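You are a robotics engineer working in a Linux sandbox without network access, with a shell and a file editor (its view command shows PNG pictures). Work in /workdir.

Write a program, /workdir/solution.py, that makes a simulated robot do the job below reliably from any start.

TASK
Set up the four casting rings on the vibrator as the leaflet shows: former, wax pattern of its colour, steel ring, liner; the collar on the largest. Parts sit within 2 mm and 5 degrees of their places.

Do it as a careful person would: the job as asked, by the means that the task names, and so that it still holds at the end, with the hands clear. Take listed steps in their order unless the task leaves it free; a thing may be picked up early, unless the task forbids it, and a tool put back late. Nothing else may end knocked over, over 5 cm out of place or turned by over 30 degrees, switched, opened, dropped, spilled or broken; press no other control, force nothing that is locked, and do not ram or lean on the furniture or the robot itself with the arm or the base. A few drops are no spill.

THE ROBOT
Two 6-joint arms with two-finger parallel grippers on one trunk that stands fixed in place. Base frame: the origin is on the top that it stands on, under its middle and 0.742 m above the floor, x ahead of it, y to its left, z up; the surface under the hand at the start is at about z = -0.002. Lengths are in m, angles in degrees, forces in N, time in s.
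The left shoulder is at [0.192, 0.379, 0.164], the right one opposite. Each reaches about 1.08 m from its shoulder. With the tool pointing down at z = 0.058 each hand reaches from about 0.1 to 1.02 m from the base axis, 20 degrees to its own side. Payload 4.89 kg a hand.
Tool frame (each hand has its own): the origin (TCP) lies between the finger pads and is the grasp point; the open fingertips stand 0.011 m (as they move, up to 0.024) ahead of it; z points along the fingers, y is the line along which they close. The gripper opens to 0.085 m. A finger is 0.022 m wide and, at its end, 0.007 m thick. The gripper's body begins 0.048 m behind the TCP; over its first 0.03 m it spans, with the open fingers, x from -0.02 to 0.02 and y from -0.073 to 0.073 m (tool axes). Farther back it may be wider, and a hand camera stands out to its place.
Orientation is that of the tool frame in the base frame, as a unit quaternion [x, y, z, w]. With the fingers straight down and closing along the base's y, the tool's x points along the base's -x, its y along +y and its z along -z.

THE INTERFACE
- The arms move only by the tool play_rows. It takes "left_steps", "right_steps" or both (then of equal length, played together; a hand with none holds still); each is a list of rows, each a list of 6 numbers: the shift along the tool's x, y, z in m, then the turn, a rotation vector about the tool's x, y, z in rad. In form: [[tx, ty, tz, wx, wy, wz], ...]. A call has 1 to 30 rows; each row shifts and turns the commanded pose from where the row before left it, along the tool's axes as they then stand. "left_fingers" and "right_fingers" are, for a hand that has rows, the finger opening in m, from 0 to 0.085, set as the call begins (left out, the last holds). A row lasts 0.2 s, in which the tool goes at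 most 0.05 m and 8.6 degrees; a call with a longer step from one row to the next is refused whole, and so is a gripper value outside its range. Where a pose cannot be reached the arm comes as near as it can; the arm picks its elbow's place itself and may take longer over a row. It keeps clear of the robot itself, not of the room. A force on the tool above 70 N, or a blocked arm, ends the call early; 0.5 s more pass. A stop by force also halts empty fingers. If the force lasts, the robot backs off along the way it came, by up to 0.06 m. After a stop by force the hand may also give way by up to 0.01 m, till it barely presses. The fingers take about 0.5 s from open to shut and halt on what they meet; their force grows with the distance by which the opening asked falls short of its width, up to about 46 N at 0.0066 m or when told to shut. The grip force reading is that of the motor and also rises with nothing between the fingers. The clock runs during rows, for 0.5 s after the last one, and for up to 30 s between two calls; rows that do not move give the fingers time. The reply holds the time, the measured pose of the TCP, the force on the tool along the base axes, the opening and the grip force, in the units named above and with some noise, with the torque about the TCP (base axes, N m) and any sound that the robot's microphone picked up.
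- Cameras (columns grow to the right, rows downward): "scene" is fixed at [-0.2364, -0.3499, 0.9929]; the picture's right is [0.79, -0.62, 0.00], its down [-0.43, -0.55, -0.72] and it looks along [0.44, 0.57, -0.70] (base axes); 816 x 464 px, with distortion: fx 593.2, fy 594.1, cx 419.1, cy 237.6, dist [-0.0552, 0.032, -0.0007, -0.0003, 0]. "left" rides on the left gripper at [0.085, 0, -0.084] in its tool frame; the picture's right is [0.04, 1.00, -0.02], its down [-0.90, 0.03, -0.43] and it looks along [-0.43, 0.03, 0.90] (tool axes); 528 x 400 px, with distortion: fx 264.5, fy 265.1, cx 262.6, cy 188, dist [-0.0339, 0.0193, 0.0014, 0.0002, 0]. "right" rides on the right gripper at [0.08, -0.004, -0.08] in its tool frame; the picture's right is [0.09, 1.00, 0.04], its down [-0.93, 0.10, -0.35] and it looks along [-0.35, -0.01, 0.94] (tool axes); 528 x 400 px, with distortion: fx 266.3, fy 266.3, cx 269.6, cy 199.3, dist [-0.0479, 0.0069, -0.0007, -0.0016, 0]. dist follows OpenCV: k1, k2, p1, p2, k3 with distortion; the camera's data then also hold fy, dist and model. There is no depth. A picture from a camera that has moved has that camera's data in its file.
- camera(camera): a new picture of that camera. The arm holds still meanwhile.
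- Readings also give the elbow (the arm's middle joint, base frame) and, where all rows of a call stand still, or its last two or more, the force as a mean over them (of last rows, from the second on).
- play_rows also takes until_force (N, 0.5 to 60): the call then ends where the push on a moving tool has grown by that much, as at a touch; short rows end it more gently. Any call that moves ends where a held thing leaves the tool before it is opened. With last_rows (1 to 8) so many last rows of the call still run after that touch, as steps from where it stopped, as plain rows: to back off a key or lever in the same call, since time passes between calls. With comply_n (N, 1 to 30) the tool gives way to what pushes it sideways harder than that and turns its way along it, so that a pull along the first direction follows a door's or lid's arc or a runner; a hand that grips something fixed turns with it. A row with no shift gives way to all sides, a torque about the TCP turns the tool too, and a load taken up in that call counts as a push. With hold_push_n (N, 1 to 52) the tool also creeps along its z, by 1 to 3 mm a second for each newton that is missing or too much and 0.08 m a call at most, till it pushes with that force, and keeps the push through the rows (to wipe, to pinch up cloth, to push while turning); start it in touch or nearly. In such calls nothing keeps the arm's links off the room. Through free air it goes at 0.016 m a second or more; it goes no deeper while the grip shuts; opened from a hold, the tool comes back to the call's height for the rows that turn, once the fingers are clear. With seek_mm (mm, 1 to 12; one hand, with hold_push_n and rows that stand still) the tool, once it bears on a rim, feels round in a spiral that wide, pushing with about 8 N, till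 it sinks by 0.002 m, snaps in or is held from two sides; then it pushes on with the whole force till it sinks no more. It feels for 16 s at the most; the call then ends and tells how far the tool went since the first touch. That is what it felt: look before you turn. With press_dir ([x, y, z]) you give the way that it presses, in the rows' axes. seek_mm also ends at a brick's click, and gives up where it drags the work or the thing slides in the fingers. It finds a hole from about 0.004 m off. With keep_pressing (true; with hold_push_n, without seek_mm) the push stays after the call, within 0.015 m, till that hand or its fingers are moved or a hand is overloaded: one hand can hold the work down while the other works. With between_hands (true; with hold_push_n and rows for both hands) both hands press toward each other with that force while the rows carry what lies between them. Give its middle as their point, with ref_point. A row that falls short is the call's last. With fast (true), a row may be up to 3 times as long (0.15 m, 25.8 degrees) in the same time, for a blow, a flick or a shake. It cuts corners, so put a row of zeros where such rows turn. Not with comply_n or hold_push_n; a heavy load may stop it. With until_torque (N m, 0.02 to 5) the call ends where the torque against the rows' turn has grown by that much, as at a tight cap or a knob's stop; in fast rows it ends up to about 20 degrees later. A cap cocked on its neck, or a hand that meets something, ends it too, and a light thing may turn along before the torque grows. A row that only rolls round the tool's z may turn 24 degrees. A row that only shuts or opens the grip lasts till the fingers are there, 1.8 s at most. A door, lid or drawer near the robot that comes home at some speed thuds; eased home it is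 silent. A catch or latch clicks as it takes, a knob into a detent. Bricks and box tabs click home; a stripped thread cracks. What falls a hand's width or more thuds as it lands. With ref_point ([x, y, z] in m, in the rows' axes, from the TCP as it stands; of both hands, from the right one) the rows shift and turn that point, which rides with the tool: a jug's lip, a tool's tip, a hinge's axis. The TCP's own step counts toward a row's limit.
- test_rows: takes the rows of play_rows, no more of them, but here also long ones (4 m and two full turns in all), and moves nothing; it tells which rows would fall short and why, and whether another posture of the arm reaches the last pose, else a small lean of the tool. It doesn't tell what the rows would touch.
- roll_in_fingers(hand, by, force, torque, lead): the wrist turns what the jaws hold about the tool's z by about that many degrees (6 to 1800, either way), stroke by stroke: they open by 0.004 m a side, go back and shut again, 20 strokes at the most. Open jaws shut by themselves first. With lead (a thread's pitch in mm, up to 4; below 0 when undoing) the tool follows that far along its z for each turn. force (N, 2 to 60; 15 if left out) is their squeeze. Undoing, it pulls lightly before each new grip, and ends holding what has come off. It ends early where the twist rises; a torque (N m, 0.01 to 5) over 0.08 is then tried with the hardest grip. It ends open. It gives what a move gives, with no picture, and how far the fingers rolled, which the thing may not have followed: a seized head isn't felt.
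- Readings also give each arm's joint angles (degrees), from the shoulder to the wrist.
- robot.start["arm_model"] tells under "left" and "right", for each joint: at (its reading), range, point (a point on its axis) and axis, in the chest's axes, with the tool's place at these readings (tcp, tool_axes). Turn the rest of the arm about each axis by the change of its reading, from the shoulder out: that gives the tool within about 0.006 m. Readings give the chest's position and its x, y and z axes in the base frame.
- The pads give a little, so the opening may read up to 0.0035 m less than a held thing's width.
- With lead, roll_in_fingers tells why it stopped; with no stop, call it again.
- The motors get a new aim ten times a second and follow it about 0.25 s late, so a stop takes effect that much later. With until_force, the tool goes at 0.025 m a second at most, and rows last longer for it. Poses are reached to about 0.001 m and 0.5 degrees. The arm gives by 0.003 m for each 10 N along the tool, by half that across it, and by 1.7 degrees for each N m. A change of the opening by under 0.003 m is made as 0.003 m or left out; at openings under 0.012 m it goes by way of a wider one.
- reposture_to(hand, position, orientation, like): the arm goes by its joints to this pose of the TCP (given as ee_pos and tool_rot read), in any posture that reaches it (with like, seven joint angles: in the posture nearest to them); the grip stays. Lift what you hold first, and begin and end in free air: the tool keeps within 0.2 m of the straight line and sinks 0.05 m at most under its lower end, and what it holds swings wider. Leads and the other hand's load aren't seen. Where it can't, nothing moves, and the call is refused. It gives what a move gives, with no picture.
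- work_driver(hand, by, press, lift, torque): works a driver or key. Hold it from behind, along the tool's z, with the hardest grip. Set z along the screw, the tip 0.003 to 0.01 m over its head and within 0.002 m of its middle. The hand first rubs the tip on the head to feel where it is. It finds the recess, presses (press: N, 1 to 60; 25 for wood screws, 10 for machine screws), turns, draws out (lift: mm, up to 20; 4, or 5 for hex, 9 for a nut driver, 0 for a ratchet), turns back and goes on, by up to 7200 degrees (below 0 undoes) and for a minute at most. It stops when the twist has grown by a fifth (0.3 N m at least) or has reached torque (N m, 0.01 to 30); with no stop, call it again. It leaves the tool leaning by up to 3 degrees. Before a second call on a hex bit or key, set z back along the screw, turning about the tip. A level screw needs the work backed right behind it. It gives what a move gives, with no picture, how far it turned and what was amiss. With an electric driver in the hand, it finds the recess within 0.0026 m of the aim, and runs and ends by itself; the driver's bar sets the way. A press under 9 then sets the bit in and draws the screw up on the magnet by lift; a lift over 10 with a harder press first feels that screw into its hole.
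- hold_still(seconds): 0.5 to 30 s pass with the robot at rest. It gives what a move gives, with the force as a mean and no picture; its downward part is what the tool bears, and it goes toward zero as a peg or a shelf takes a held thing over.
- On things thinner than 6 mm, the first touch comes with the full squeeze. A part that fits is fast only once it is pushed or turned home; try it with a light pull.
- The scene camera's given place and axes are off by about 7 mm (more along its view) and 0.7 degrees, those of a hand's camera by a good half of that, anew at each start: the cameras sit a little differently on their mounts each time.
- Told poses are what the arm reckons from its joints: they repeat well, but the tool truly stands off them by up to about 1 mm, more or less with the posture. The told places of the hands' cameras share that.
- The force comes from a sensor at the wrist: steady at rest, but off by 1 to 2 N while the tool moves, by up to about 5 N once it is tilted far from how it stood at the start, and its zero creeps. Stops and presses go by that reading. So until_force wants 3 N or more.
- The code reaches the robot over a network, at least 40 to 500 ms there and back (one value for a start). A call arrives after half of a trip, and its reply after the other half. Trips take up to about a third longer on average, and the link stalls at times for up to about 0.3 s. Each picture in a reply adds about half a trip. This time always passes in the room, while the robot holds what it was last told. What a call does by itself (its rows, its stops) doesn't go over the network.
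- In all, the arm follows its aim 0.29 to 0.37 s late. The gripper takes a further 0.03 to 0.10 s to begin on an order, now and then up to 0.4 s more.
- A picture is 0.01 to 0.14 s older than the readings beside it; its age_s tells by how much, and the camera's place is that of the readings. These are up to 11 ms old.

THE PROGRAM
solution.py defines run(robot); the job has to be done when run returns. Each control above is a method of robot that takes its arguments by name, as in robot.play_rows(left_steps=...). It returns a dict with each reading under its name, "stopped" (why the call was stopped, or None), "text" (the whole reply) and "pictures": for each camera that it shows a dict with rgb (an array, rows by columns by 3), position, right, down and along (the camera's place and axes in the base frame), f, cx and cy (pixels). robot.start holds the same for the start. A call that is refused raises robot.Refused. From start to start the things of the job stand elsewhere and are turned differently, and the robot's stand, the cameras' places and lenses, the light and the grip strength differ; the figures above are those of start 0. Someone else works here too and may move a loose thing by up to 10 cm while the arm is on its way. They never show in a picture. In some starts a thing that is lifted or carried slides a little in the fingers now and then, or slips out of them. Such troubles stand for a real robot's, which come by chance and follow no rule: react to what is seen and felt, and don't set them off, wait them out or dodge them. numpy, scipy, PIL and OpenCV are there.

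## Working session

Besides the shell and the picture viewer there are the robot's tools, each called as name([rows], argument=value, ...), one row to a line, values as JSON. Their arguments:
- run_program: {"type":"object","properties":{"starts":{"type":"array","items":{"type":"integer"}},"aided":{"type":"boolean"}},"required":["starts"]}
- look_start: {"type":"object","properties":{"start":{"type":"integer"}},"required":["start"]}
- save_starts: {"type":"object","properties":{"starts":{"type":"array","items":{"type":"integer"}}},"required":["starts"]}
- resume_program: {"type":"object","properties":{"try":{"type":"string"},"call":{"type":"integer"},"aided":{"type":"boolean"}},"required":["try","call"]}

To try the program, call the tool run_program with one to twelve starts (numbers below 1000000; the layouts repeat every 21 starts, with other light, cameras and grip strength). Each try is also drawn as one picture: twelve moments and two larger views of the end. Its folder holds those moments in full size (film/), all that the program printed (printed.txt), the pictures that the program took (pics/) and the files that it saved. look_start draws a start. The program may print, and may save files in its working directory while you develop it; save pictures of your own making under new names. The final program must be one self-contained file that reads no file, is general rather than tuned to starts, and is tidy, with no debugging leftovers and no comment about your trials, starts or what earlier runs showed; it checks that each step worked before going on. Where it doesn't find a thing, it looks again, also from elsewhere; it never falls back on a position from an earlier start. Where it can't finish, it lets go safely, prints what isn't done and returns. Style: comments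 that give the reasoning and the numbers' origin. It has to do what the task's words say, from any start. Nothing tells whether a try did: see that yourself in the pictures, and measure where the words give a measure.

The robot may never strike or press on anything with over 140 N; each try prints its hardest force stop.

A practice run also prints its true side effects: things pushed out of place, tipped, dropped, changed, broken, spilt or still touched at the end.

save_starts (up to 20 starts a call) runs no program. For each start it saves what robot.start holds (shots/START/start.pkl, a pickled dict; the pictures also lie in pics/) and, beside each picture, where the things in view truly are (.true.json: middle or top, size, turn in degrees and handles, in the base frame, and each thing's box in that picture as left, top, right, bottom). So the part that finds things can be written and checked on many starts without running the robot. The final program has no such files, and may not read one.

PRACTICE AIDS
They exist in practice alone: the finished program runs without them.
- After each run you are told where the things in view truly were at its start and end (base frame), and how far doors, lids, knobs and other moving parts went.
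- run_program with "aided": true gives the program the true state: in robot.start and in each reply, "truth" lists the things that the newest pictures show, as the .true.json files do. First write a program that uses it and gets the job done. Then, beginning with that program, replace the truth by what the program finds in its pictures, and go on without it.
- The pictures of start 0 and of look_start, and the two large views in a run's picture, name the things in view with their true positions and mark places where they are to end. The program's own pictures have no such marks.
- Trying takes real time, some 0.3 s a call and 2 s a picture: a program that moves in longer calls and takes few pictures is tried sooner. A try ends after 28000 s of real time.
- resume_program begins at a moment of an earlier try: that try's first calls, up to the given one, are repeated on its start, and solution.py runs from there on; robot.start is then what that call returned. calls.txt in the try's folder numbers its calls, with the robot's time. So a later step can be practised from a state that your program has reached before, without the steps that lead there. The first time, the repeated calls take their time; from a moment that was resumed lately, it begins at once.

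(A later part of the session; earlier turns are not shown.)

```bash
cd /workdir && cat src/d_robot.py src/e_moves.py; cat lib.py; cat devhooks.py | head -120
```

```text
# ----------------------------------------------------------------------------------- the robot
# Link lengths are those of robot.start["arm_model"]; thicknesses are read off the pictures and
# set so that they agree with what test_rows allows.

UPPER_ARM, FOREARM, WRIST_LINK, TOOL_LENGTH = 0.425, 0.392, 0.1, 0.2421
SHOULDER_OFFSET, ELBOW_OFFSET, WRIST_OFFSET = 0.138, 0.007, 0.134       # out of the arm's plane
DRUM_LENGTH, DRUM_RADIUS = 0.208, 0.062                                 # the shoulder's housing
MAST = (np.array([0.015, 0, 0.05]), np.array([-0.2, 0, 0.8]), 0.04)
DOWN = turned(Y, np.pi)                                                 # the fingers point down
FULLY_OPEN = 0.085


class Setback(Exception):
    """A step did not work out; the hand has to let go safely and try again."""


class Stopped(Setback):
    """A move ended early."""


def fingertip(opening):
    """How far the tips stand ahead of the TCP.  They swing on 57.5 mm links, which gives the
    stated 11 mm when open and 24 mm when shut."""
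    return np.sqrt(0.0575 ** 2 - (opening / 2 - 0.0057) ** 2) - 0.033


def finger_blocks(opening):
    """The corners of convex blocks that cover each finger's pad and its links."""
    # Sections: distance behind the tip, half width, and inner and outer face from the pad, in mm.
    pad = ((0, 11, 0, 8), (7, 11, 0, 14), (38, 11, 0, 17))
    links = ((30, 12, 6, 16), (45, 20, 2, 33), (95, 20, -10, 40))
    return [np.array([[x * half * MM, side * (opening / 2 + y * MM), fingertip(opening) - back * MM]
                      for back, half, *faces in sections for x in (-1, 1) for y in faces])
            for side in (-1, 1) for sections in (pad, links)]


def gripper_balls(opening):
    """Balls (x, y, z, radius in the tool's axes) that stand for fingers, body and camera."""
    finger = [(x, y, 0.5, 0.5) for x in (-10.5, 0, 10.5) for y in (0.5, 7.5)]
    finger += [(x, 7, back, 7) for x in (-5, 5) for back in (11, 22)]
    finger += [(x, y, back, y) for x in (-5, 5) for y, back in ((11, 34), (17, 48))]
    balls = [(x * MM, side * (opening / 2 + y * MM), fingertip(opening) - back * MM, radius * MM)
             for side in (-1, 1) for x, y, back, radius in finger]
    balls += [(0, side * (0.042 + opening / 10), -0.068, 0.025) for side in (-1, 0, 1)]
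    balls += [(0, 0, -0.105, 0.045), (-0.032, 0, -0.104, 0.032), (0.05, 0, -0.11, 0.02)]
    return np.array(balls + [(0.085, 0, -0.098, 0.021)])


class Hand:
    """One arm with its gripper and camera."""

    def __init__(self, link, name):
        self.link, self.name = link, name
        self.side = 1 if name == "right" else -1
        start = link.robot.start
        self.shoulder = np.add(start["chest position"], start["arm_model"][name]["point"][0])
        self.offset = np.eye(4)         # from where this arm reckons things to where the left does
        self.mount = np.eye(4)          # from the camera's told pose to its true one
        self.calibrated = False
        self.aim = self.pose            # the commanded pose, from which rows go on
        self.asked = FULLY_OPEN
        self.camera = inverse(self.pose) @ camera_pose(start["pictures"][name])
        self.held = self.grip = None    # the part in the fingers, and its pose in the tool's axes

    def reading(self, key):
        return self.link.readings[f"{self.name}_{key}"]

    @property
    def pose(self):
        turn = Rotation.from_quat(self.reading("tool_rot")).as_rotvec()
        return self.offset @ frame(self.reading("ee_pos"), turn)

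    @property
    def opening(self):
        return self.reading("grip_width")

    def posture(self, poses):
        """Inverse kinematics with the elbow up.  Returns the joints' leeway (0 at the end of a
        range, 1 at a safe distance from it), the angle of the last joint, and the links as rods
        (start, end, radius) from the foot to the wrist."""
        tool = poses[..., :3, 2]
        wrist = place_of(poses) - TOOL_LENGTH * tool
        out = wrist - self.shoulder
        swing = np.arcsin(np.minimum(WRIST_OFFSET / length(out[..., :2]), 1))
        ahead = radial(np.arctan2(out[..., 1], out[..., 0]) - self.side * swing)
        inward = self.side * np.cross(Z, ahead)
        link = unit(self.side * np.cross(tool, inward))
        knee = wrist - WRIST_LINK * link
        far, high = ((knee - self.shoulder) * ahead).sum(-1), (knee - self.shoulder)[..., 2]
        cosine = (far ** 2 + high ** 2 - UPPER_ARM ** 2 - FOREARM ** 2) / (2 * UPPER_ARM * FOREARM)
        bend = np.arccos(np.clip(cosine, -1, 1))
        lift = np.arctan2(far, high) - np.arctan2(FOREARM * np.sin(bend), UPPER_ARM + FOREARM * cosine)
        upper = UPPER_ARM * (np.sin(lift)[..., None] * ahead + along(Z, np.cos(lift)))
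        roll = np.arctan2((link * poses[..., :3, 1]).sum(-1), -(link * poses[..., :3, 0]).sum(-1))
        shoulder = self.shoulder + 0 * inward
        root, elbow = shoulder + SHOULDER_OFFSET * inward, shoulder + ELBOW_OFFSET * inward + upper
        cuff = knee - (WRIST_OFFSET - ELBOW_OFFSET) * inward
        rods = [(shoulder - 0.12 * Z, shoulder - 0.115 * Z, 0.075), (shoulder - 0.1 * Z, shoulder + 0.02 * Z, 0.054),
                (shoulder, root + 0.02 * inward, 0.054), (root, root + upper, 0.064),
                (root + upper, elbow, 0.055), (elbow, cuff, 0.04),
                (cuff - 0.02 * inward, knee, 0.04), (knee - 0.02 * link, wrist, 0.04),
                (wrist - 0.02 * tool, wrist + 0.09 * tool, 0.04)]
        # The elbow's range is 2 to 164 degrees and the roll's 175 either way.  The arm also
        # follows badly when stretched, over its own foot, or with the tool along the elbow's axis.
        leeway = np.min([(bend / DEG - 2) / 18, (164 - bend / DEG) / 3, (175 - np.abs(roll) / DEG) / 9,
                         (72 - swing / DEG) / 9, (0.96 - np.abs((tool * inward).sum(-1))) / 0.06], 0)
        return leeway, roll, rods

    def blocks(self):
        """The corners of convex blocks round what the camera may see of its own arm."""
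        blocks = [carry_points(self.pose, block) for block in finger_blocks(self.opening)]
        ball = unit(np.array(list(itertools.product((-1, 0, 1), repeat=3))))
        for start, end, radius in self.posture(self.pose)[2][2:4]:
            middles = np.linspace(start, end, 6)[:, None]
            blocks += [(middles[k:k + 2] + 1.15 * radius * ball).reshape(-1, 3) for k in range(5)]
        return blocks

    def play(self, poses, opening=None, **options):
        """Go through the poses, one row each.  Returns why that stopped early, or None."""
        rows = self._rows(poses)
        way = length(rows[:, :3]).sum()
        if opening is not None:
            options[f"{self.name}_fingers"] = self.asked = float(np.clip(opening, 0, FULLY_OPEN))
        for first in range(0, len(rows), 30):
            options[f"{self.name}_steps"] = rows[first:first + 30].tolist()
            self.link.readings = self.link.call("play_rows", **options)
            self.aim, stopped = poses[:first + 30][-1], self.link.readings["stopped"]
            miss = inverse(self.aim) @ self.pose
            # Poses are reached to 1 mm and 0.5 degrees, and that angle puts a way off by 1 % of
            # its length.  A miss far beyond both means that the arm fell short.
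            if stopped or length(place_of(miss)) > 5 * MM + 0.01 * way or length(turn_of(miss)) > 2.5 * DEG:
                self.aim = self.pose
                return stopped or "the arm fell short"
        if way > 0.01:
            # Half of a miss is taken for an error of the aim; the rest is the joints sticking.
            self.aim = self.aim @ frame(place_of(miss) / 2, turn_of(miss) / 2)
        return None

    def _rows(self, poses):
        steps = inverse(np.concatenate([self.aim[None], poses[:-1]])) @ poses
        return np.hstack([place_of(steps), turn_of(steps)])

    def allows(self, poses, last=1):
        """Whether the robot's own check passes a way.  That takes 30 rows, so all but the last
        few poses are thinned out."""
        kept = np.append(np.linspace(0, len(poses) - 1, 31 - last).round(), len(poses) - 1 - np.arange(last))
        rows = self._rows(poses[np.unique(kept).astype(int)])
        reply = self.link.call("test_rows", **{f"{self.name}_steps": rows.tolist()})
        return "fall short" not in reply["text"]

    def slide(self, goal, step, **options):
        """Go straight to a pose nearby, so far in a row."""
        return self.play(straight(self.aim, goal, step), **options)

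    def fingers(self, opening):
        self.play(np.array([self.aim] * 3), opening)

    def look(self):
        """A picture is up to 0.14 s older than its pose, so rest for a row first."""
        self.play(self.aim[None])
        if self.held:
            self.held.pose = self.pose @ self.grip
        return View(self.link.call("camera", camera=self.name)["pictures"][self.name], self)


class Link:
    """The robot and its latest readings, which both hands share."""

    def __init__(self, robot):
        self.robot, self.readings = robot, robot.start

    def call(self, control, **arguments):
        try:
            return getattr(self.robot, control)(**arguments)
        except self.robot.Refused as refusal:
            raise Setback(f"{control} was refused: {refusal}") from refusal


def straight(start, goal, step):
    shift, turn = place_of(goal) - place_of(start), turn_of(inverse(start) @ goal)
    rows = int(max(length(shift) / step, length(turn) / (6 * DEG))) + 1
    shares = np.arange(1, rows + 1) / rows
    return frame(along(shift, shares)) @ start @ turned(turn, shares)


def swing(hand, start, goal, laps, timing, step):
    """The way from start to goal round the arm's own foot, with so many extra turns of yaw.  With
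    a timing of -1 the tool turns before it goes, with 1 after, and with 0 as it goes.
    Yaw and lean change separately, so that a part that is upright at both ends stays upright."""
    ends = np.array([place_of(start), place_of(goal)]) - hand.shoulder
    bearings, radii = np.arctan2(ends[:, 1], ends[:, 0]), length(ends[:, :2])
    first, last = frame(turn=turn_of(start)), frame(turn=turn_of(goal))
    yaw = yaw_of(last @ first.T) + 2 * np.pi * laps
    lean = turn_of(first.T @ turned(Z, -yaw) @ last)
    way = length(np.array([np.ptp(bearings) * radii.max(), np.ptp(radii), np.ptp(ends[:, 2])]))
    going, turning = int(way / step) + 1, int((abs(yaw) + length(lean)) / (8 * DEG)) + 1
    rows = np.arange(going + turning if timing else max(going, turning)) + 1
    gone = done = rows / len(rows)
    if timing:
        gone = np.clip((rows - turning * (timing < 0)) / going, 0, 1)
        done = np.clip((rows - going * (timing > 0)) / turning, 0, 1)
    bearing, radius, height = (np.interp(gone, [0, 1], ends) for ends in (bearings, radii, ends[:, 2]))
    places = hand.shoulder + radius[:, None] * radial(bearing) + along(Z, height)
    return frame(places, along(Z, yaw * done)) @ first @ turned(lean, done)


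class Arms:
    """Both hands, and their ways through free air."""

    def __init__(self, robot, bench):
        link = Link(robot)
        self.bench, self.hands = bench, [Hand(link, "left"), Hand(link, "right")]

    def other(self, hand):
        return self.hands[1 - self.hands.index(hand)]

    def rest_pose(self, hand):
        """Where a hand waits.  The left arm swings back, which turns its drum away from the parts
        by its foot; but if the drum would sweep the vibrator on the way, it waits high in front."""
        if hand.name == "right":
            offset, yaw = [0.33, 0.17, 0.2], 0
        elif self.drum_gap(hand, radial(np.arange(-90, 90, 3) * DEG), self.bench.is_due).min() > 6 * MM:
            offset, yaw = [-0.38, 0.27, 0.2], 160
        else:
            offset, yaw = [0.33, 0.13, 0.42], 40
        return frame(hand.shoulder + offset, yaw * DEG * Z) @ DOWN

    def drum_gap(self, hand, directions, counts):
        """How far the drum, pointing in each direction, is from those parts on the vibrator that count."""
        bench, gap = self.bench, np.ones(directions.shape[:-1])
        for part in filter(counts, bench.parts):
            top = place_of(bench.home(part)) + part.height * bench.scale * Z - hand.shoulder
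            radius = part.radius * bench.scale
            if length(top[:2]) - radius < DRUM_LENGTH + DRUM_RADIUS:
                aside = np.maximum(np.abs(directions @ np.cross(Z, top)) - radius, 0)
                excess = [np.abs(directions @ top - DRUM_LENGTH / 2) - DRUM_LENGTH / 2 - radius,
                          np.hypot(aside, top[2]) - DRUM_RADIUS]
                gap = np.minimum(gap, box_distance(np.stack(excess, -1)))
        return gap

    def balls(self, opening, part=None, grip=None):
        """The gripper's balls, with points round both ends of the part that it holds."""
        balls = gripper_balls(opening)
        if part is None:
            return balls
        disc = np.vstack([circle(0, part.radius, 10), np.zeros(3)])
        points = carry_points(self.bench.sized(grip), np.vstack([disc, disc + part.height * Z]))
        return np.vstack([balls, np.pad(points, ((0, 0), (0, 1)))])

    def gap(self, poses, balls, without=()):
        """How far the balls stay from the things on the bench, at each pose of the tool."""
        return (self.bench.distance(carry_points(poses, balls[:, :3]), without) - balls[:, 3]).min(-1)

    def freedom(self, hand, poses, other_pose=None):
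        """The room that is left before the arm meets the robot or the bench.  The robot's own
        check keeps 22 mm between its links; this agrees with it to about 10 mm, so goals may go
        down to -8 mm, ways out of them to -20 mm, and test_rows has the last word.  The leeway
        of the joints and of the drum is put on the same scale."""
        leeway, _, rods = hand.posture(poses)
        drum = self.drum_gap(hand, unit(rods[2][1] - rods[2][0]), lambda part: part.placed)
        leeway = np.minimum(leeway, drum / (4 * MM))
        other = self.other(hand)
        other_pose = self.rest_pose(other) if other_pose is None else other_pose
        other_gripper = (place_of(other_pose), place_of(other_pose @ frame(-0.1 * Z)), 0.1)
        body = rods[:4] + other.posture(other_pose)[2] + [other_gripper, MAST]
        wrist = np.stack([a + (b - a) * share for a, b, _ in rods[6:] for share in np.linspace(0, 1, 4)], -2)
        balls = gripper_balls(0.06)
        balls = balls[balls[:, 3] > 5 * MM]
        points = np.concatenate([wrist, carry_points(poses, balls[:, :3])], -2)
        radii = np.concatenate([np.full(wrist.shape[-2], 0.04), balls[:, 3]])
        gaps = [(rod_distance(points, a, b) - radii - radius).min(-1) for a, b, radius in body]
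        gaps.append(rod_distance(rods[4][0][..., None, :], *MAST[:2])[..., 0] - MAST[2] - rods[4][2])
        joints = np.concatenate([wrist, rods[5][0][..., None, :]], -2)
        room = np.minimum(np.min(gaps, 0) - 0.022, self.bench.distance(joints).min(-1) - 0.075)
        return np.minimum(room, np.interp(leeway, (0, 1, 1.5), (-0.02, -0.008, 0.1), left=-1))

    def ways(self, hand, start, goal, balls, without=(), step=0.04, other_pose=None):
        """Ways up, across and down that pass 12 mm clear, the lowest first.  All of them pass
        over the height of the tallest loose part, since that may have been moved."""
        lowest = [(carry_points(end, balls[:, :3])[:, 2] - balls[:, 3]).min() for end in (start, goal)]
        at_start, at_goal = self.freedom(hand, np.array([start, goal]), other_pose)
        if at_goal < -0.02:
            return
        needed = min(np.clip(min(at_start, at_goal) - 6 * MM, -0.02, 6 * MM), at_start - MM)
        first = max(self.bench.table + 0.07 * self.bench.scale, min(lowest))
        for level in np.arange(first, max(first, 0.36) + 0.01, 0.012):
            up, over = (raised(end, max(level - low, 0)) for end, low in zip((start, goal), lowest))
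            if self.freedom(hand, np.array([up, over]), other_pose).min() < needed:
                continue
            for timing, laps in itertools.product((0, -1, 1), (0, -1, 1)):
                across = np.concatenate([up[None], swing(hand, up, over, laps, timing, 0.015)])
                if (np.abs(np.diff(hand.posture(across)[1])).max() < np.pi      # no way past the roll's end
                        and self.gap(across[1:], balls, without).min() > 12 * MM
                        and self.freedom(hand, across, other_pose).min() > needed):
                    # The arm follows late and would cut the corners, so it rests a row in each.
                    yield np.concatenate([straight(start, up, step), up[None],
                                          swing(hand, up, over, laps, timing, step), over[None],
                                          straight(over, goal, step)])

    def way_to(self, hand, goal, opening=0.0):
        """A way that the robot's own check passes: direct, or else out to where there is most
        room, half the arm's reach from its foot, and in again.  None if there is none."""
        def legs(start, end):
            return self.ways(hand, start, end, balls, [hand.held], 0.02 if hand.held else 0.04,
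                             self.other(hand).pose)

        balls = self.balls(max(opening, hand.opening), hand.held, hand.grip)
        for way in itertools.islice(legs(hand.aim, goal), 8):
            if hand.allows(way):
                return way
        stops = [frame(hand.shoulder + 0.42 * unit((place_of(end) - hand.shoulder) * (X + Y)) + 0.12 * Z,
                       turn_of(end)) for end in (hand.aim, goal)]
        detour = []
        for start, end in zip([hand.aim] + stops, stops + [goal]):
            detour.append(next(legs(start, end), None))
            if detour[-1] is None:
                return None
        return np.concatenate(detour) if hand.allows(np.concatenate(detour)) else None

    def travel(self, hand, goal, opening=None):
        """Take a hand to a pose in free air.  Returns False, without moving it, if it has no way."""
        way = self.way_to(hand, goal, opening or 0.0)
        if way is None:
            return False
        stopped = hand.play(way, opening)
        if stopped:
            raise Stopped(stopped)
        return True

    def resting(self, hand):
        return length(place_of(hand.pose) - place_of(self.rest_pose(hand))) < 0.02

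    def by_readiness(self):
        """The hands that can measure, the one that is out first."""
        return sorted((hand for hand in self.hands if hand.calibrated), key=self.resting)

    def rest(self, hand):
        if not self.resting(hand) and not self.travel(hand, self.rest_pose(hand)):
            raise Setback(f"the {hand.name} hand has no way to its rest")

    def look_at(self, hand, point, distance, slant=0.0, yaw=None):
        """A view of a point, as nearly as the arm can from that distance and with the line of
        sight slanted that much from upright; None if it cannot get there at all."""
        # A little above the middle of the picture, where the fingers are not in the way.
        sight = hand.camera[:3, :3] @ unit(Z - 0.12 * Y)
        yaws, tilts, farther = (values.ravel() for values in np.meshgrid(
            np.arange(0, 360, 20) * DEG, np.arange(-36, 37, 12) * DEG, [1, 1.2, 1.5]))
        turns = turned(Z, yaws) @ DOWN @ turned(Y, np.arctan2(-sight[0], sight[2]) - slant + tilts)
        poses = frame(point) @ turns @ frame(-place_of(hand.camera) - along(sight, distance * farther))
        off_yaw = (np.abs(wrapped(yaws - yaw_of(hand.pose @ DOWN))) / 2 if yaw is None
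                   else np.abs(wrapped(yaws - yaw)) * 2)
        cost = off_yaw + np.abs(tilts) * 5 + farther * 4
        usable = (self.freedom(hand, poses) > 18 * MM) & (self.gap(poses, self.balls(FULLY_OPEN)) > 25 * MM)
        for pose in poses[usable][np.argsort(cost[usable])[:6]]:
            self.rest(self.other(hand))
            try:
                if self.travel(hand, pose, FULLY_OPEN):
                    return hand.look()
            except Stopped:                             # other views will have to do
                break
        return None

from progdev import *
import pickle,time,sys,glob
from mont import mont
class FakeRobot:
    def __init__(s,start): s.start=start
def load(run,poses=True):
    D=pickle.load(open(f'runs/{run}/log.pkl','rb')); b=Bench(); arms=Arms(FakeRobot(D['start']),b); H={h.name:h for h in arms.hands}
    for n,(m,o) in D['hands'].items(): H[n].mount,H[n].offset,H[n].calibrated=m,o,True
    B=D['bench']; b.scale,b.table,b.vibrator=B['scale'],B['table'],B['vibrator']; b.stand_box('vibrator',place_of(b.vibrator),VIBRATOR)
    for p in b.seats+(b.parts if poses else []): p.pose=B['poses'][p.name]
    for p in b.parts: p.first_pose=D.get('first',{}).get(p.name)
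    b.fence_off_leaflet()
    shots=[]; last=D['start']
    for i,(n,kw,o) in enumerate(D['calls']):
        if n=='camera': shots.append((i,kw['camera'],o,last))
        elif n!='test_rows' and isinstance(o,dict): last=o
    def view(k):
        i,h,o,last=shots[k]; H[h].link.readings=last; v=View(o['pictures'][h],H[h]); v.tool=H[h].pose; v.truth={t['name']:t for t in o.get('truth',[])}; return v
    D['shots']=shots
    return D,b,arms,view
def tname(p):
    return {'former':f'{p.colour} rubber former','pattern':f'{p.colour} wax pattern','ring':f'{SIZES[p.size]} casting ring','liner':f'{SIZES[p.size]} ring liner','collar':'orange overflow collar'}.get(p.kind)
def draw(F,v,pose,half=40,size=240,label=''):
    e=F.edges(v,pose); c=v.project(pose@F.shape,F.part.height*.6*Z[None])[0].round(); k=size/(2*half)
    M=np.array([[k,0,size/2-k*c[0]],[0,k,size/2-k*c[1]]])
    im=cv2.warpAffine(v.rgb[...,::-1].copy(),M,(size,size),flags=cv2.INTER_CUBIC).clip(0,255).astype(np.uint8)
    if e:
        m=v.project(pose@F.shape,e.points); r=((m-e.pixels)*e.normals).sum(1)
        for q,d,x in zip(m,e.doubt,r):
            cv2.circle(im,tuple(np.int32(np.round(M@[*q,1]))),1,(0,0,0) if np.isinf(d) else (255,255,255) if abs(x)<.6 else (255,0,255),-1)
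    cv2.putText(im,label,(3,14),0,.45,(0,255,255),1)
    return im
def refit(D,b,view,f):
    for p in b.parts+b.seats: p.pose=f['poses'][p.name]
    b.boxes=f['boxes'] if isinstance(f['boxes'],dict) else dict(enumerate(f['boxes'])); part=next(p for p in b.parts+b.seats if p.name==f['part'])
    F=Finder(b,part,[view(k) for k in range(f['view']-f['n']+1,f['view']+1)]); F.shape=f['shape']; return F

def restore(D,b,f):
    for p in b.parts+b.seats: p.pose=f['poses'][p.name]; p.first_pose=D['first'][p.name]
    for p in b.parts: p.lost,p.placed=f['flags'][p.name]
    b.boxes=dict(f['boxes']); return next(p for p in b.parts if p.name==f['part'])
def layout(st):
    B=pickle.load(open('tmp/layouts.pkl','rb'))[st]; b=Bench(); arms=Arms(FakeRobot(pickle.load(open(f'shots/{st%21}/start.pkl','rb'))),b)
    for h in arms.hands: h.calibrated=True
    b.scale,b.table,b.vibrator=B['scale'],B['table'],B['vibrator']; b.stand_box('vibrator',place_of(b.vibrator),VIBRATOR)
    for p in b.seats+b.parts:
        p.pose=p.first_pose=B['poses'][p.name]; p.lost=False
        if st==16 and p.name=='mini yellow pattern': p.pose=p.first_pose=frame([.302,.592,.003],yaw_of(b.vibrator)*Z)
        if p.kind=='pattern': b.stand_box(p.name,place_of(p.pose),RACK_PIECE)
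    b.fence_off_leaflet()
    return b,arms
def _tname(p):
    return {'former':f'{p.colour} rubber former','pattern':f'{p.colour} wax pattern','ring':f'{SIZES[p.size]} casting ring','liner':f'{SIZES[p.size]} ring liner','collar':'orange overflow collar'}.get(p.kind)
def _d(a, b):
    m = inverse(a) @ b; return f'{(place_of(m)*1000).round(1)}{(turn_of(m)/DEG).round(1)}'
def _truth(p, pose):
    t = DEV['truth'].get(_tname(p))
    if not t or len(DEV['calls']) - t['call'] > 0: return ''
    c = DEV['bench'].middle(p, pose)
    return f" T{((np.array([*t['centre'][:2], t['foot_top_z'][0]]) - [*c[:2], pose[2,3]])*1000).round(1)} tilt {t['tilt']} yaw {t['yaw']+90}"
def _hook(cls, name):
    def deco(f):
        old = getattr(cls, name); setattr(cls, name, lambda s, *a, **k: f(old, s, *a, **k))
    return deco
@_hook(Surveyor, 'survey')
def _(old, s):
    DEV['bench'] = s.bench; DEV['quiet'] = True
    try: old(s)
    finally: DEV['hands'] = {h.name: (h.mount, h.offset) for h in s.arms.hands}; DEV['quiet'] = False
    DEV['first'] = {p.name: p.pose for p in s.bench.parts + s.bench.seats}
    print('scale', round(s.bench.scale, 4), 'table', round(s.bench.table, 4), 'yaw', round(yaw_of(s.bench.vibrator)/DEG, 1), 'missing', [p.name for p in s.bench.parts if p.pose is None])
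@_hook(Transfer, 'pick')
def _(old, s):
    t = s.part.pose @ inverse(s.plan.grip)
    print(f"== {s.part.name} {s.hand.name} w {s.plan.width*1000:.1f} tilt {180-lean_of(s.plan.grip)/DEG:.0f} pinch {s.plan.pinch[0]*1000:.0f} lean {lean_of(s.plan.start)/DEG:.0f}->{lean_of(s.plan.goal)/DEG:.0f} yaw {yaw_of(t@DOWN)/DEG:.0f}->{yaw_of(s.plan.goal@inverse(s.plan.grip)@DOWN)/DEG:.0f} call {len(DEV['calls'])} t {s.hand.link.readings['time']}")
    return old(s)
@_hook(Transfer, 'close')
def _(old, s):
    try: old(s)
    finally: print(f"  close under {(s.plan.width-s.hand.asked)*1000:.2f} read {(s.hand.opening-s.plan.width)*1000:.1f} F {s.hand.reading('grasp_force')}")
for _n in ('insert', 'insert_liner'):
  @_hook(Transfer, _n)
  def _(old, s, attempt):
    n = len(DEV['calls']); r = old(s, attempt)
    print(f"  insert {r} #{attempt} height {s.height()*1000:.1f} mouth {s.bench.mouth(s.part)*1000:.1f} stops", [(o['stopped'][11:17], o[s.hand.name+'_ee_pos'][2]) for c, k, o in DEV['calls'][n:] if o.get('stopped')])
    return r
@_hook(Finder, 'near')
def _(old, s, pose, play, pivot=None, trials=600):
    r = old(s, pose, play, pivot, trials)
    if not DEV.get('quiet', True):
        f = frame(place_of(pose)) if pivot is None else pivot
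        print(f"  {'see ' if pivot is None else 'held'} v{DEV['views']-1} {s.part.kind} m {r.match:.2f} {_d(f, r.pose @ inverse(pose) @ f)}{_truth(s.part, r.pose)}")
        DEV.setdefault('fits', []).append(dict(view=DEV['views']-1, n=len(s.views), part=s.part.name, pose=pose, play=play, pivot=pivot, shape=s.shape, got=r.pose, match=r.match, poses={p.name: p.pose for p in s.bench.parts + s.bench.seats}, boxes=dict(s.bench.boxes)))
    return r
def _state(b): return dict(poses={p.name: p.pose for p in b.parts + b.seats}, flags={p.name: (p.lost, p.placed) for p in b.parts}, boxes=dict(b.boxes), view=DEV['views'], call=len(DEV['calls']))
def _tt(p):
    t = DEV['truth'].get(_tname(p))
    return f" T{(np.array(t['centre'])*1000).round()} tilt {t['tilt']} age {len(DEV['calls'])-t['call']}" if t else ''
@_hook(Search, 'run')
def _(old, s):
    DEV['quiet'] = True; DEV.setdefault('searches', []).append(dict(_state(s.bench), part=s.part.name)); c = _time.process_time()
    try: r = old(s)
    finally: DEV['quiet'] = False
    p = s.part; print(f"  SEARCH#{len(DEV['searches'])-1} {p.name} {r} placed {p.placed}", r and (s.bench.middle(p, p.pose)*1000).round(), r and round(lean_of(p.pose)/DEG), _tt(p), 'cpu', round(_time.process_time()-c))
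    return r
@_hook(Search, '_measure')
def _(old, s, lead, views):
    r = old(s, lead, views); DEV.setdefault('measures', []).append(dict(_state(s.bench), part=s.part.name, lead=lead, n=len(views), got=r.pose, match=r.match))
    print(f"  measure#{len(DEV['measures'])-1} v{DEV['views']-1} m {r.match:.2f} {(s.bench.middle(s.part, r.pose)*1000).round()} lean {lean_of(r.pose)/DEG:.0f}")
    return r
@_hook(Finder, 'among')
def _(old, s, *a):
    q = DEV.get('quiet', True); DEV['quiet'] = True
    try: return old(s, *a)
    finally: DEV['quiet'] = q
@_hook(Surveyor, 'review')
def _(old, s):
    was = [p for p in s.bench.parts if p.placed]; old(s); print('  REVIEW lost:', [p.name for p in was if not p.placed])
@_hook(Surveyor, 'check_loose_parts')
def _(old, s):
    DEV['quiet'] = True; print('  LOOSE')
    try: old(s)
    finally: DEV['quiet'] = False
DROPS = {}
_rng = np.random.default_rng()
@_hook(Arms, 'travel')
def _(old, s, hand, goal, opening=None):
    p = hand.held
    if p and length(place_of(goal) - place_of(hand.aim)) > .06 and p.name not in DEV.setdefault('dropped', []):
        DEV['dropped'].append(p.name)
        if _rng.random() < DROPS.get(p.kind, 0):
            way = s.way_to(hand, goal)
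            if way is not None:
                hand.play(way[:_rng.integers(1, len(way))]); w = hand.asked; hand.play(hand.aim[None], min(w + .018, .085)); hand.fingers(w)
                print('  PRACTICE DROP', (place_of(hand.pose @ hand.grip)*1000).round()); raise Stopped('dropped')
    return old(s, hand, goal, opening)
```

```bash
cd /workdir && for d in runs/019_*; do echo "## $d"; grep -n "collar" $d/out.txt | cut -c1-150 | tail -7; done | head -110
```

```text
## runs/019_start21
169:== large orange collar left w 7.0 tilt 0 pinch 0 lean 0->0 yaw 22->22 call 754 t 1117.5
170:  see  v129 collar m 0.96 [ 0.5 -0.1  0. ][ 0.  0. -0.]
171:  see  v130 collar m 0.99 [-0.2 -0.1  0. ][ 0.  0. -0.]
173:  held v131 collar m 0.99 [-0. -0.  0.][ 0.7 -0.  -0.3]
175:  held v132 collar m 0.98 [ 0. -0.  0.][0.1 0.2 0.6]
177:  see  v134 collar m 0.97 [-0.1 -0.   0.9][ 0.2  0.1 -0. ]
178:  see  v137 collar m 0.93 [-0.   0.   0.6][-0. -0.  0.]
## runs/019_start22
172:== large orange collar left w 7.0 tilt 0 pinch 0 lean 0->0 yaw 57->57 call 754 t 1133.5
173:  see  v129 collar m 1.00 [-0.5  0.   0. ][0. 0. 0.]
174:  see  v130 collar m 0.99 [ 0.5 -0.1  0. ][0. 0. 0.]
176:  held v131 collar m 0.98 [0. 0. 0.][0.3 0.1 0.6]
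178:  held v132 collar m 1.00 [0.  0.1 0. ][0.3 0.2 0.3]
180:  see  v134 collar m 1.00 [-0.1 -0.7  1.5][-0.2  0.   0. ]
181:  see  v137 collar m 0.96 [-0.  -0.7  0.9][-0.2 -0.   0. ]
## runs/019_start23
174:== large orange collar left w 7.0 tilt 0 pinch 0 lean 0->0 yaw -125->-125 call 690 t 979.1
175:  see  v114 collar m 0.96 [-0.3 -0.2  0. ][0. 0. 0.]
176:  see  v115 collar m 0.99 [ 0.2 -0.2  0. ][0. 0. 0.]
178:  held v116 collar m 0.99 [-0.   0.1  0. ][-0.2  0.1  0.1]
180:  held v117 collar m 0.93 [-0. -0.  0.][0.1 0.2 0.1]
182:  see  v119 collar m 0.91 [-0.  -0.1  0.7][ 0.1 -0.1 -0. ]
183:  see  v122 collar m 0.95 [-0.1 -0.2  0.6][0. 0. 0.]
## runs/019_start24
200:== large orange collar left w 7.0 tilt 0 pinch 0 lean 0->0 yaw -96->-96 call 851 t 1255.9
201:  see  v141 collar m 0.95 [0.4 0.2 0. ][ 0.  0. -0.]
202:  see  v142 collar m 0.98 [0.2 0.2 0. ][ 0.  0. -0.]
204:  held v143 collar m 0.99 [-0.   0.2 -0. ][-0.4 -0.3  1. ]
206:  held v144 collar m 0.98 [-0.  -0.1  0. ][-0.2  0.2  0.4]
208:  see  v146 collar m 0.98 [-0.  -0.2  0.5][-0.1  0.2 -0. ]
209:  see  v149 collar m 0.97 [-0.1 -0.2  0.6][-0.   0.1 -0. ]
## runs/019_start25
192:== large orange collar left w 7.0 tilt 0 pinch 0 lean 0->0 yaw -96->-96 call 753 t 1086.6
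193:  see  v129 collar m 0.95 [ 0.3 -0.7  0. ][0. 0. 0.]
194:  see  v130 collar m 0.99 [0.1 0.1 0. ][0. 0. 0.]
196:  held v131 collar m 0.95 [-0.  -0.4 -0. ][-0.6 -0.   0.9]
198:  held v132 collar m 0.97 [0.  0.1 0. ][-0.1  0.2 -0.1]
200:  see  v134 collar m 0.98 [ 0.   0.1 -0.1][0.1 0.2 0. ]
201:  see  v137 collar m 0.96 [-0.2  0.3  1. ][-0. -0.  0.]
## runs/019_start26
406:  see  v114 collar m 0.98 [-0.4 -0.1  0. ][ 0.  0. -0.]
407:  see  v115 collar m 1.00 [-0.2  0.1  0. ][ 0.  0. -0.]
409:  held v116 collar m 0.99 [ 0.  -0.2  0. ][-0.  -0.1 -0.1]
411:  held v117 collar m 0.97 [-0.  -0.1  0. ][-0.2  0.1  0.2]
413:  see  v119 collar m 0.89 [0.7 0.  0.7][ 0.4 -0.2 -0. ]
414:  see  v122 collar m 0.72 [ 0.6 -0.3  0.7][-0.2  0.3  0. ]
415:  see  v122 collar m 0.72 [ 0.6 -0.3  0.7][-0.3  0.3 -0. ]
## runs/019_start27
184:== large orange collar left w 7.0 tilt 0 pinch 0 lean 0->0 yaw 12->12 call 753 t 1097.0
185:  see  v129 collar m 1.00 [ 0.2 -0.1  0. ][ 0.  0. -0.]
186:  see  v130 collar m 0.98 [0.1 0.  0. ][ 0.  0. -0.]
188:  held v131 collar m 0.96 [-0.   0.3  0. ][-0.3 -0.2 -0.1]
190:  held v132 collar m 1.00 [ 0.  -0.3  0. ][-0.3  0.1  0.2]
192:  see  v134 collar m 0.97 [-0.7 -0.4  0.7][-0.   0.2 -0. ]
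193:  see  v137 collar m 0.94 [-0.3 -0.2  0.5][-0.1 -0.   0. ]
## runs/019_start29
167:== large orange collar left w 7.0 tilt 0 pinch 0 lean 0->0 yaw 38->38 call 688 t 1091.7
168:  see  v114 collar m 1.00 [ 0.1 -0.2  0. ][ 0.  0. -0.]
169:  see  v115 collar m 0.99 [-0.1  0.   0. ][ 0.  0. -0.]
171:  held v116 collar m 0.98 [-0.   0.9 -0. ][ 0.6 -0.3 -0.4]
173:  held v117 collar m 0.99 [ 0.  -0.4  0. ][0.1 0.3 0.4]
175:  see  v119 collar m 0.99 [0.7 0.1 0.3][ 0.1  0.3 -0. ]
176:  see  v122 collar m 0.95 [ 0.5 -0.1  0.7][-0.1  0.1 -0. ]
## runs/019_start31
420:  see  v225 collar m 0.93 [-0.2  0.3  0.5][-0.2 -0.   0. ]
486:  see  v244 collar m 0.92 [-0.1  0.2  0.2][-0.3 -0.2 -0. ]
551:  see  v263 collar m 0.91 [-0.3  0.2  0.3][-0.2  0.2 -0. ]
651:  see  v302 collar m 0.33 [1.3 1.6 2.2][-0.5  1.7 -0. ]
652:  see  v302 collar m 0.96 [0.2 0.4 3.1][-8.9  7.2 -0. ]
661:  REVIEW lost: ['large steel ring', 'large white liner', 'large orange collar']
699:Not in place: large steel ring, large white liner, large orange collar.
## runs/019_start32
187:== large orange collar left w 7.0 tilt 0 pinch 0 lean 0->0 yaw 27->27 call 765 t 1113.5
188:  see  v127 collar m 1.00 [-0.4 -0.1  0. ][ 0.  0. -0.]
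189:  see  v128 collar m 0.98 [ 0.1 -0.1  0. ][ 0.  0. -0.]
191:  held v129 collar m 0.97 [ 0.1 -0.1  0. ][-0.6 -0.3  1.3]
193:  held v130 collar m 0.99 [-0. -0.  0.][-0.   0.3 -0.4]
195:  see  v132 collar m 0.99 [-0.1  0.1  1.5][-0.   0.3 -0. ]
196:  see  v135 collar m 0.93 [ 0.4 -0.1  0.9][-0.2  0.1 -0. ]
## runs/019_start34
170:== large orange collar left w 7.0 tilt 0 pinch 0 lean 0->0 yaw -97->-97 call 746 t 1029.9
171:  see  v128 collar m 0.94 [ 0.1 -0.1  0. ][0. 0. 0.]
172:  see  v129 collar m 0.99 [ 0.1 -0.1  0. ][0. 0. 0.]
174:  held v130 collar m 0.96 [-0.  -0.4 -0. ][-0.4 -0.2  0.7]
176:  held v131 collar m 0.98 [-0.   0.2  0. ][0.2 0.2 0.2]
178:  see  v133 collar m 0.98 [0.6 0.4 0.3][0.1 0.1 0. ]
179:  see  v136 collar m 0.96 [0.4 0.3 0.5][-0.2  0.2 -0. ]
## runs/019_start37
177:== large orange collar left w 7.0 tilt 0 pinch 0 lean 0->0 yaw 18->18 call 772 t 1369.1
178:  see  v129 collar m 1.00 [-0.2  0.1  0. ][ 0.  0. -0.]
179:  see  v130 collar m 0.99 [ 0.5 -0.2  0. ][ 0.  0. -0.]
181:  held v131 collar m 0.97 [-0.  -0.5 -0. ][-0.1 -0.1  1.1]
183:  held v132 collar m 0.97 [ 0.  -0.2  0. ][ 0.   0.5 -0.4]
185:  see  v134 collar m 0.96 [0.6 0.3 0.3][-0.1  0.2 -0. ]
186:  see  v137 collar m 0.96 [0.4 0.5 0.6][-0.2 -0.   0. ]
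```

```bash
cd /workdir; cat t36.py; cat t6.py; cat rep.sh
```

```text
from lib import *
# t36.py half run:view:kind[:nth] ...
ims=[]; cache={}
for a in sys.argv[2:]:
    run,k,kind,*n=a.split(':'); k=int(k); n=int(n[0]) if n else 0
    if run not in cache: cache={run:load(run)}
    D,b,arms,view=cache[run]
    f=[f for f in D['fits'] if f['view']==k and kind in f['part']][n]; F=refit(D,b,view,f)
    for v in F.views: ims.append(draw(F,v,f['got'],half=int(sys.argv[1]),size=300,label=f"{run[-2:]} v{k} {kind} {f['match']:.2f}"))
mont(ims,4,'tmp/m.png')
from lib import *
for st in map(int,sys.argv[1:]):
    b,arms=layout(st); t0=time.time()
    P=Planner(arms); out=[]; cur=arms.hands[0]; arms.resting=lambda h:h is not cur
    for p in b.parts:
        pl=next(iter(P.plans(p,b.home(p))),None)
        if pl: cur=pl.hand
        out.append('NONE' if pl is None else f"{pl.hand.name[0]}{180-lean_of(pl.grip)/DEG:.0f}"+(f"p{pl.pinch[0]*1000:.0f}" if pl.pinch[0] else '')+(f"w{pl.width*1000:.0f}y{wrapped(yaw_of(pl.goal)-yaw_of(b.vibrator))/DEG:.0f}" if p.kind=='pattern' else '')+('F' if arms.rest_pose(arms.hands[0])[0,3]>0 else ''))
        p.pose=b.home(p); p.placed=True
    print(st,round(time.time()-t0),' '.join(out))
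#!/bin/bash
for d in runs/$1_start*; do echo "## ${d#*_}"; grep -E "^(The|real|Not|All|Back|Look|Draw|Trace|  SEARCH|  PRACT|  LOOSE)|missing \['|lost: \['|lean [1-9]+[0-9]*->|insert False" $d/out.txt | uniq | cut -c1-${2:-110}; done
```

```bash
cd /workdir && export OMP_NUM_THREADS=1 && grep -n -A16 "== mini yellow pattern" runs/019_start24/out.txt | cut -c1-140; grep -h -A12 "== mini yellow pattern" runs/019_start2[1235]/out.txt | grep -E "pattern|insert|close" | cut -c1-120
```

```text
53:== mini yellow pattern left w 11.1 tilt 0 pinch 0 lean 0->0 yaw 159->159 call 261 t 397.2
54-  see  v46 pattern m 0.70 [-1.5  0.4  0. ][ 0.  0. -0.]
55-  see  v47 pattern m 0.96 [ 1.7 -0.6  0. ][ 0.  0. -0.]
56-  close under 0.72 read -0.3 F 3.4
57-  held v48 pattern m 0.15 [-0.  0. -0.][-0.1 -0.   0. ]
58-  held v48 pattern m 0.59 [-0.  -0.1 -4.8][-0.  -7.7 -0. ]
59-  held v48 pattern m 0.47 [-1.6 -0.  -2.6][-0.1 -8.2 -0. ]
60-  see  v48 former m 0.85 [0.1 0.1 0. ][ 0.  0. -0.]
61-  held v49 pattern m 0.64 [0.  0.4 0. ][ 0.2  0.  -0. ]
62-  held v49 pattern m 0.49 [ -0.   -0.3 -16.7][ 0. -7.  0.]
63-  held v49 pattern m 0.55 [-7.6  0.2 -3.3][ -0.  -12.4  -0. ]
64-  insert True #0 height 2.6 mouth 8.1 stops [('row 6 ', 0.1085), ('row 2 ', 0.1082)]
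65-  see  v51 pattern m 0.56 [ 0.1 -0.4 -0.2][ 0.2  0.4 -0. ]
66-  see  v51 pattern m 0.52 [ 1.3 -0.8 -8.4][0.6 1.7 0. ]
67-== small green pattern left w 19.0 tilt 8 pinch 0 lean 0->0 yaw 173->174 call 305 t 455.3
68-  see  v52 pattern m 0.75 [ 0.1 -0.1  0. ][0. 0. 2.]
69-  see  v53 pattern m 0.80 [0.2 0.2 0. ][ 0.   0.  -0.9]
== mini yellow pattern left w 11.6 tilt 0 pinch 0 lean 0->0 yaw 157->157 call 311 t 469.7
  see  v61 pattern m 0.49 [-1.8 -0.6  0. ][ 0.  0. -0.]
  see  v62 pattern m 0.83 [1.1 0.8 0. ][ 0.  0. -0.]
  close under 0.33 read -0.1 F 2.6
  held v63 pattern m 0.48 [-0. -0. -0.][-0.3 -0.   0. ]
  held v63 pattern m 0.56 [ 0.  -0.  -0.7][-0.6  1.1  0. ]
  held v63 pattern m 0.66 [-0.9  0.1  0.5][-1.7 -0.2  0. ]
  held v64 pattern m 0.44 [0. 0. 0.][-0.1  0.1 -0. ]
  held v64 pattern m 0.46 [ -0.    0.1 -10.6][-0.1 -4.8 -0. ]
  held v64 pattern m 0.69 [-4.2  0.  -5.9][  0.9 -19.6   0.3]
  insert True #0 height -5.5 mouth 8.5 stops []
  see  v66 pattern m 0.71 [0.3 0.1 0.5][ 0.  -0.4 -0. ]
== mini yellow pattern left w 11.8 tilt 0 pinch 0 lean 0->0 yaw 162->162 call 312 t 470.0
  see  v61 pattern m 0.56 [-0.8 -0.   0. ][0. 0. 0.]
  see  v62 pattern m 0.86 [-0.3 -0.   0. ][0. 0. 0.]
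  close under 0.46 read -0.1 F 2.2
  held v63 pattern m 0.67 [ 0.  -0.2  0. ][ 0.4  0.  -0. ]
  held v63 pattern m 0.60 [-0.  -0.6 -2.4][ 0.9 -7.3  0. ]
  held v63 pattern m 0.62 [-1.2 -0.5 -0.8][ 1.  -7.9 -0. ]
  held v64 pattern m 0.59 [-0. -0. -0.][-0.1  0.  -0. ]
  held v64 pattern m 0.64 [ 0.   0.1 -0.3][-0.1  0.9  0. ]
  held v64 pattern m 0.65 [ 0.3  0.  -0.6][0.4 1.6 0. ]
  insert True #0 height -0.5 mouth 8.6 stops []
  see  v66 pattern m 0.72 [ 1.3 -0.1  0.3][-0.1 -0.7 -0. ]
== mini yellow pattern left w 11.2 tilt 0 pinch 0 lean 0->0 yaw 160->160 call 248 t 359.8
  see  v46 pattern m 0.62 [-0.4 -0.1  0. ][0. 0. 0.]
  see  v47 pattern m 0.86 [-0.2  0.1  0. ][0. 0. 0.]
  close under 0.33 read -0.0 F 2.4
  held v48 pattern m 0.79 [0.1 0.2 0.1][0.1 0.  0. ]
  held v48 pattern m 0.83 [-0.   0.1  0.4][ 0.2 -0.1  0. ]
  held v48 pattern m 0.82 [-1.4  0.3  2.2][-0.3 -1.1  0. ]
  held v49 pattern m 0.44 [0.  0.1 0. ][-0.   0.1 -0. ]
  held v49 pattern m 0.69 [-0.   0.1 -0.5][-0.1 -9.1 -0. ]
  held v49 pattern m 0.43 [-9.6 -0.  -5.3][-0.9 -0.7 -0. ]
  insert True #0 height -0.8 mouth 8.2 stops []
  see  v51 pattern m 0.73 [0.5 0.1 0.6][ 0.5 -0.2  0. ]
== mini yellow pattern left w 10.3 tilt 0 pinch 0 lean 0->0 yaw -6->-6 call 307 t 461.7
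  see  v59 pattern m 0.69 [ 0.8 -0.8  0. ][0. 0. 0.]
  see  v60 pattern m 0.82 [-0.2  0.3  0. ][0. 0. 0.]
  close under 0.20 read 0.1 F 2.0
  held v61 pattern m 0.70 [0.  0.3 0. ][0.  0.1 0. ]
  held v61 pattern m 0.73 [0.  0.3 0.1][0.1 0.7 0. ]
  held v61 pattern m 0.73 [ 4.3 -0.   0.6][ -1.1 -16.8  -0.3]
  held v62 pattern m 0.64 [ 0.  -0.2  0. ][-0.   0.1 -0. ]
  held v62 pattern m 0.71 [ -0.   -0.3 -15.8][ 0.4 -8.1  0. ]
  held v62 pattern m 0.60 [-5.8  0.1 -7. ][  0.1 -10.7   0.1]
  insert True #0 height -0.4 mouth 7.5 stops []
  see  v64 pattern m 0.77 [-0.3 -0.1 -0.2][ 0.5  0.2 -0. ]
```

```bash
cd /workdir && export OMP_NUM_THREADS=1 && python3 t36.py 45 019_start24:46:pattern 019_start24:47:pattern 019_start24:48:pattern:0 019_start24:48:pattern:1 019_start24:51:pattern 019_start21:61:pattern 019_start21:62:pattern 019_start21:63:pattern 019_start21:66:pattern 019_start22:63:pattern
```

```text
(no output)
```

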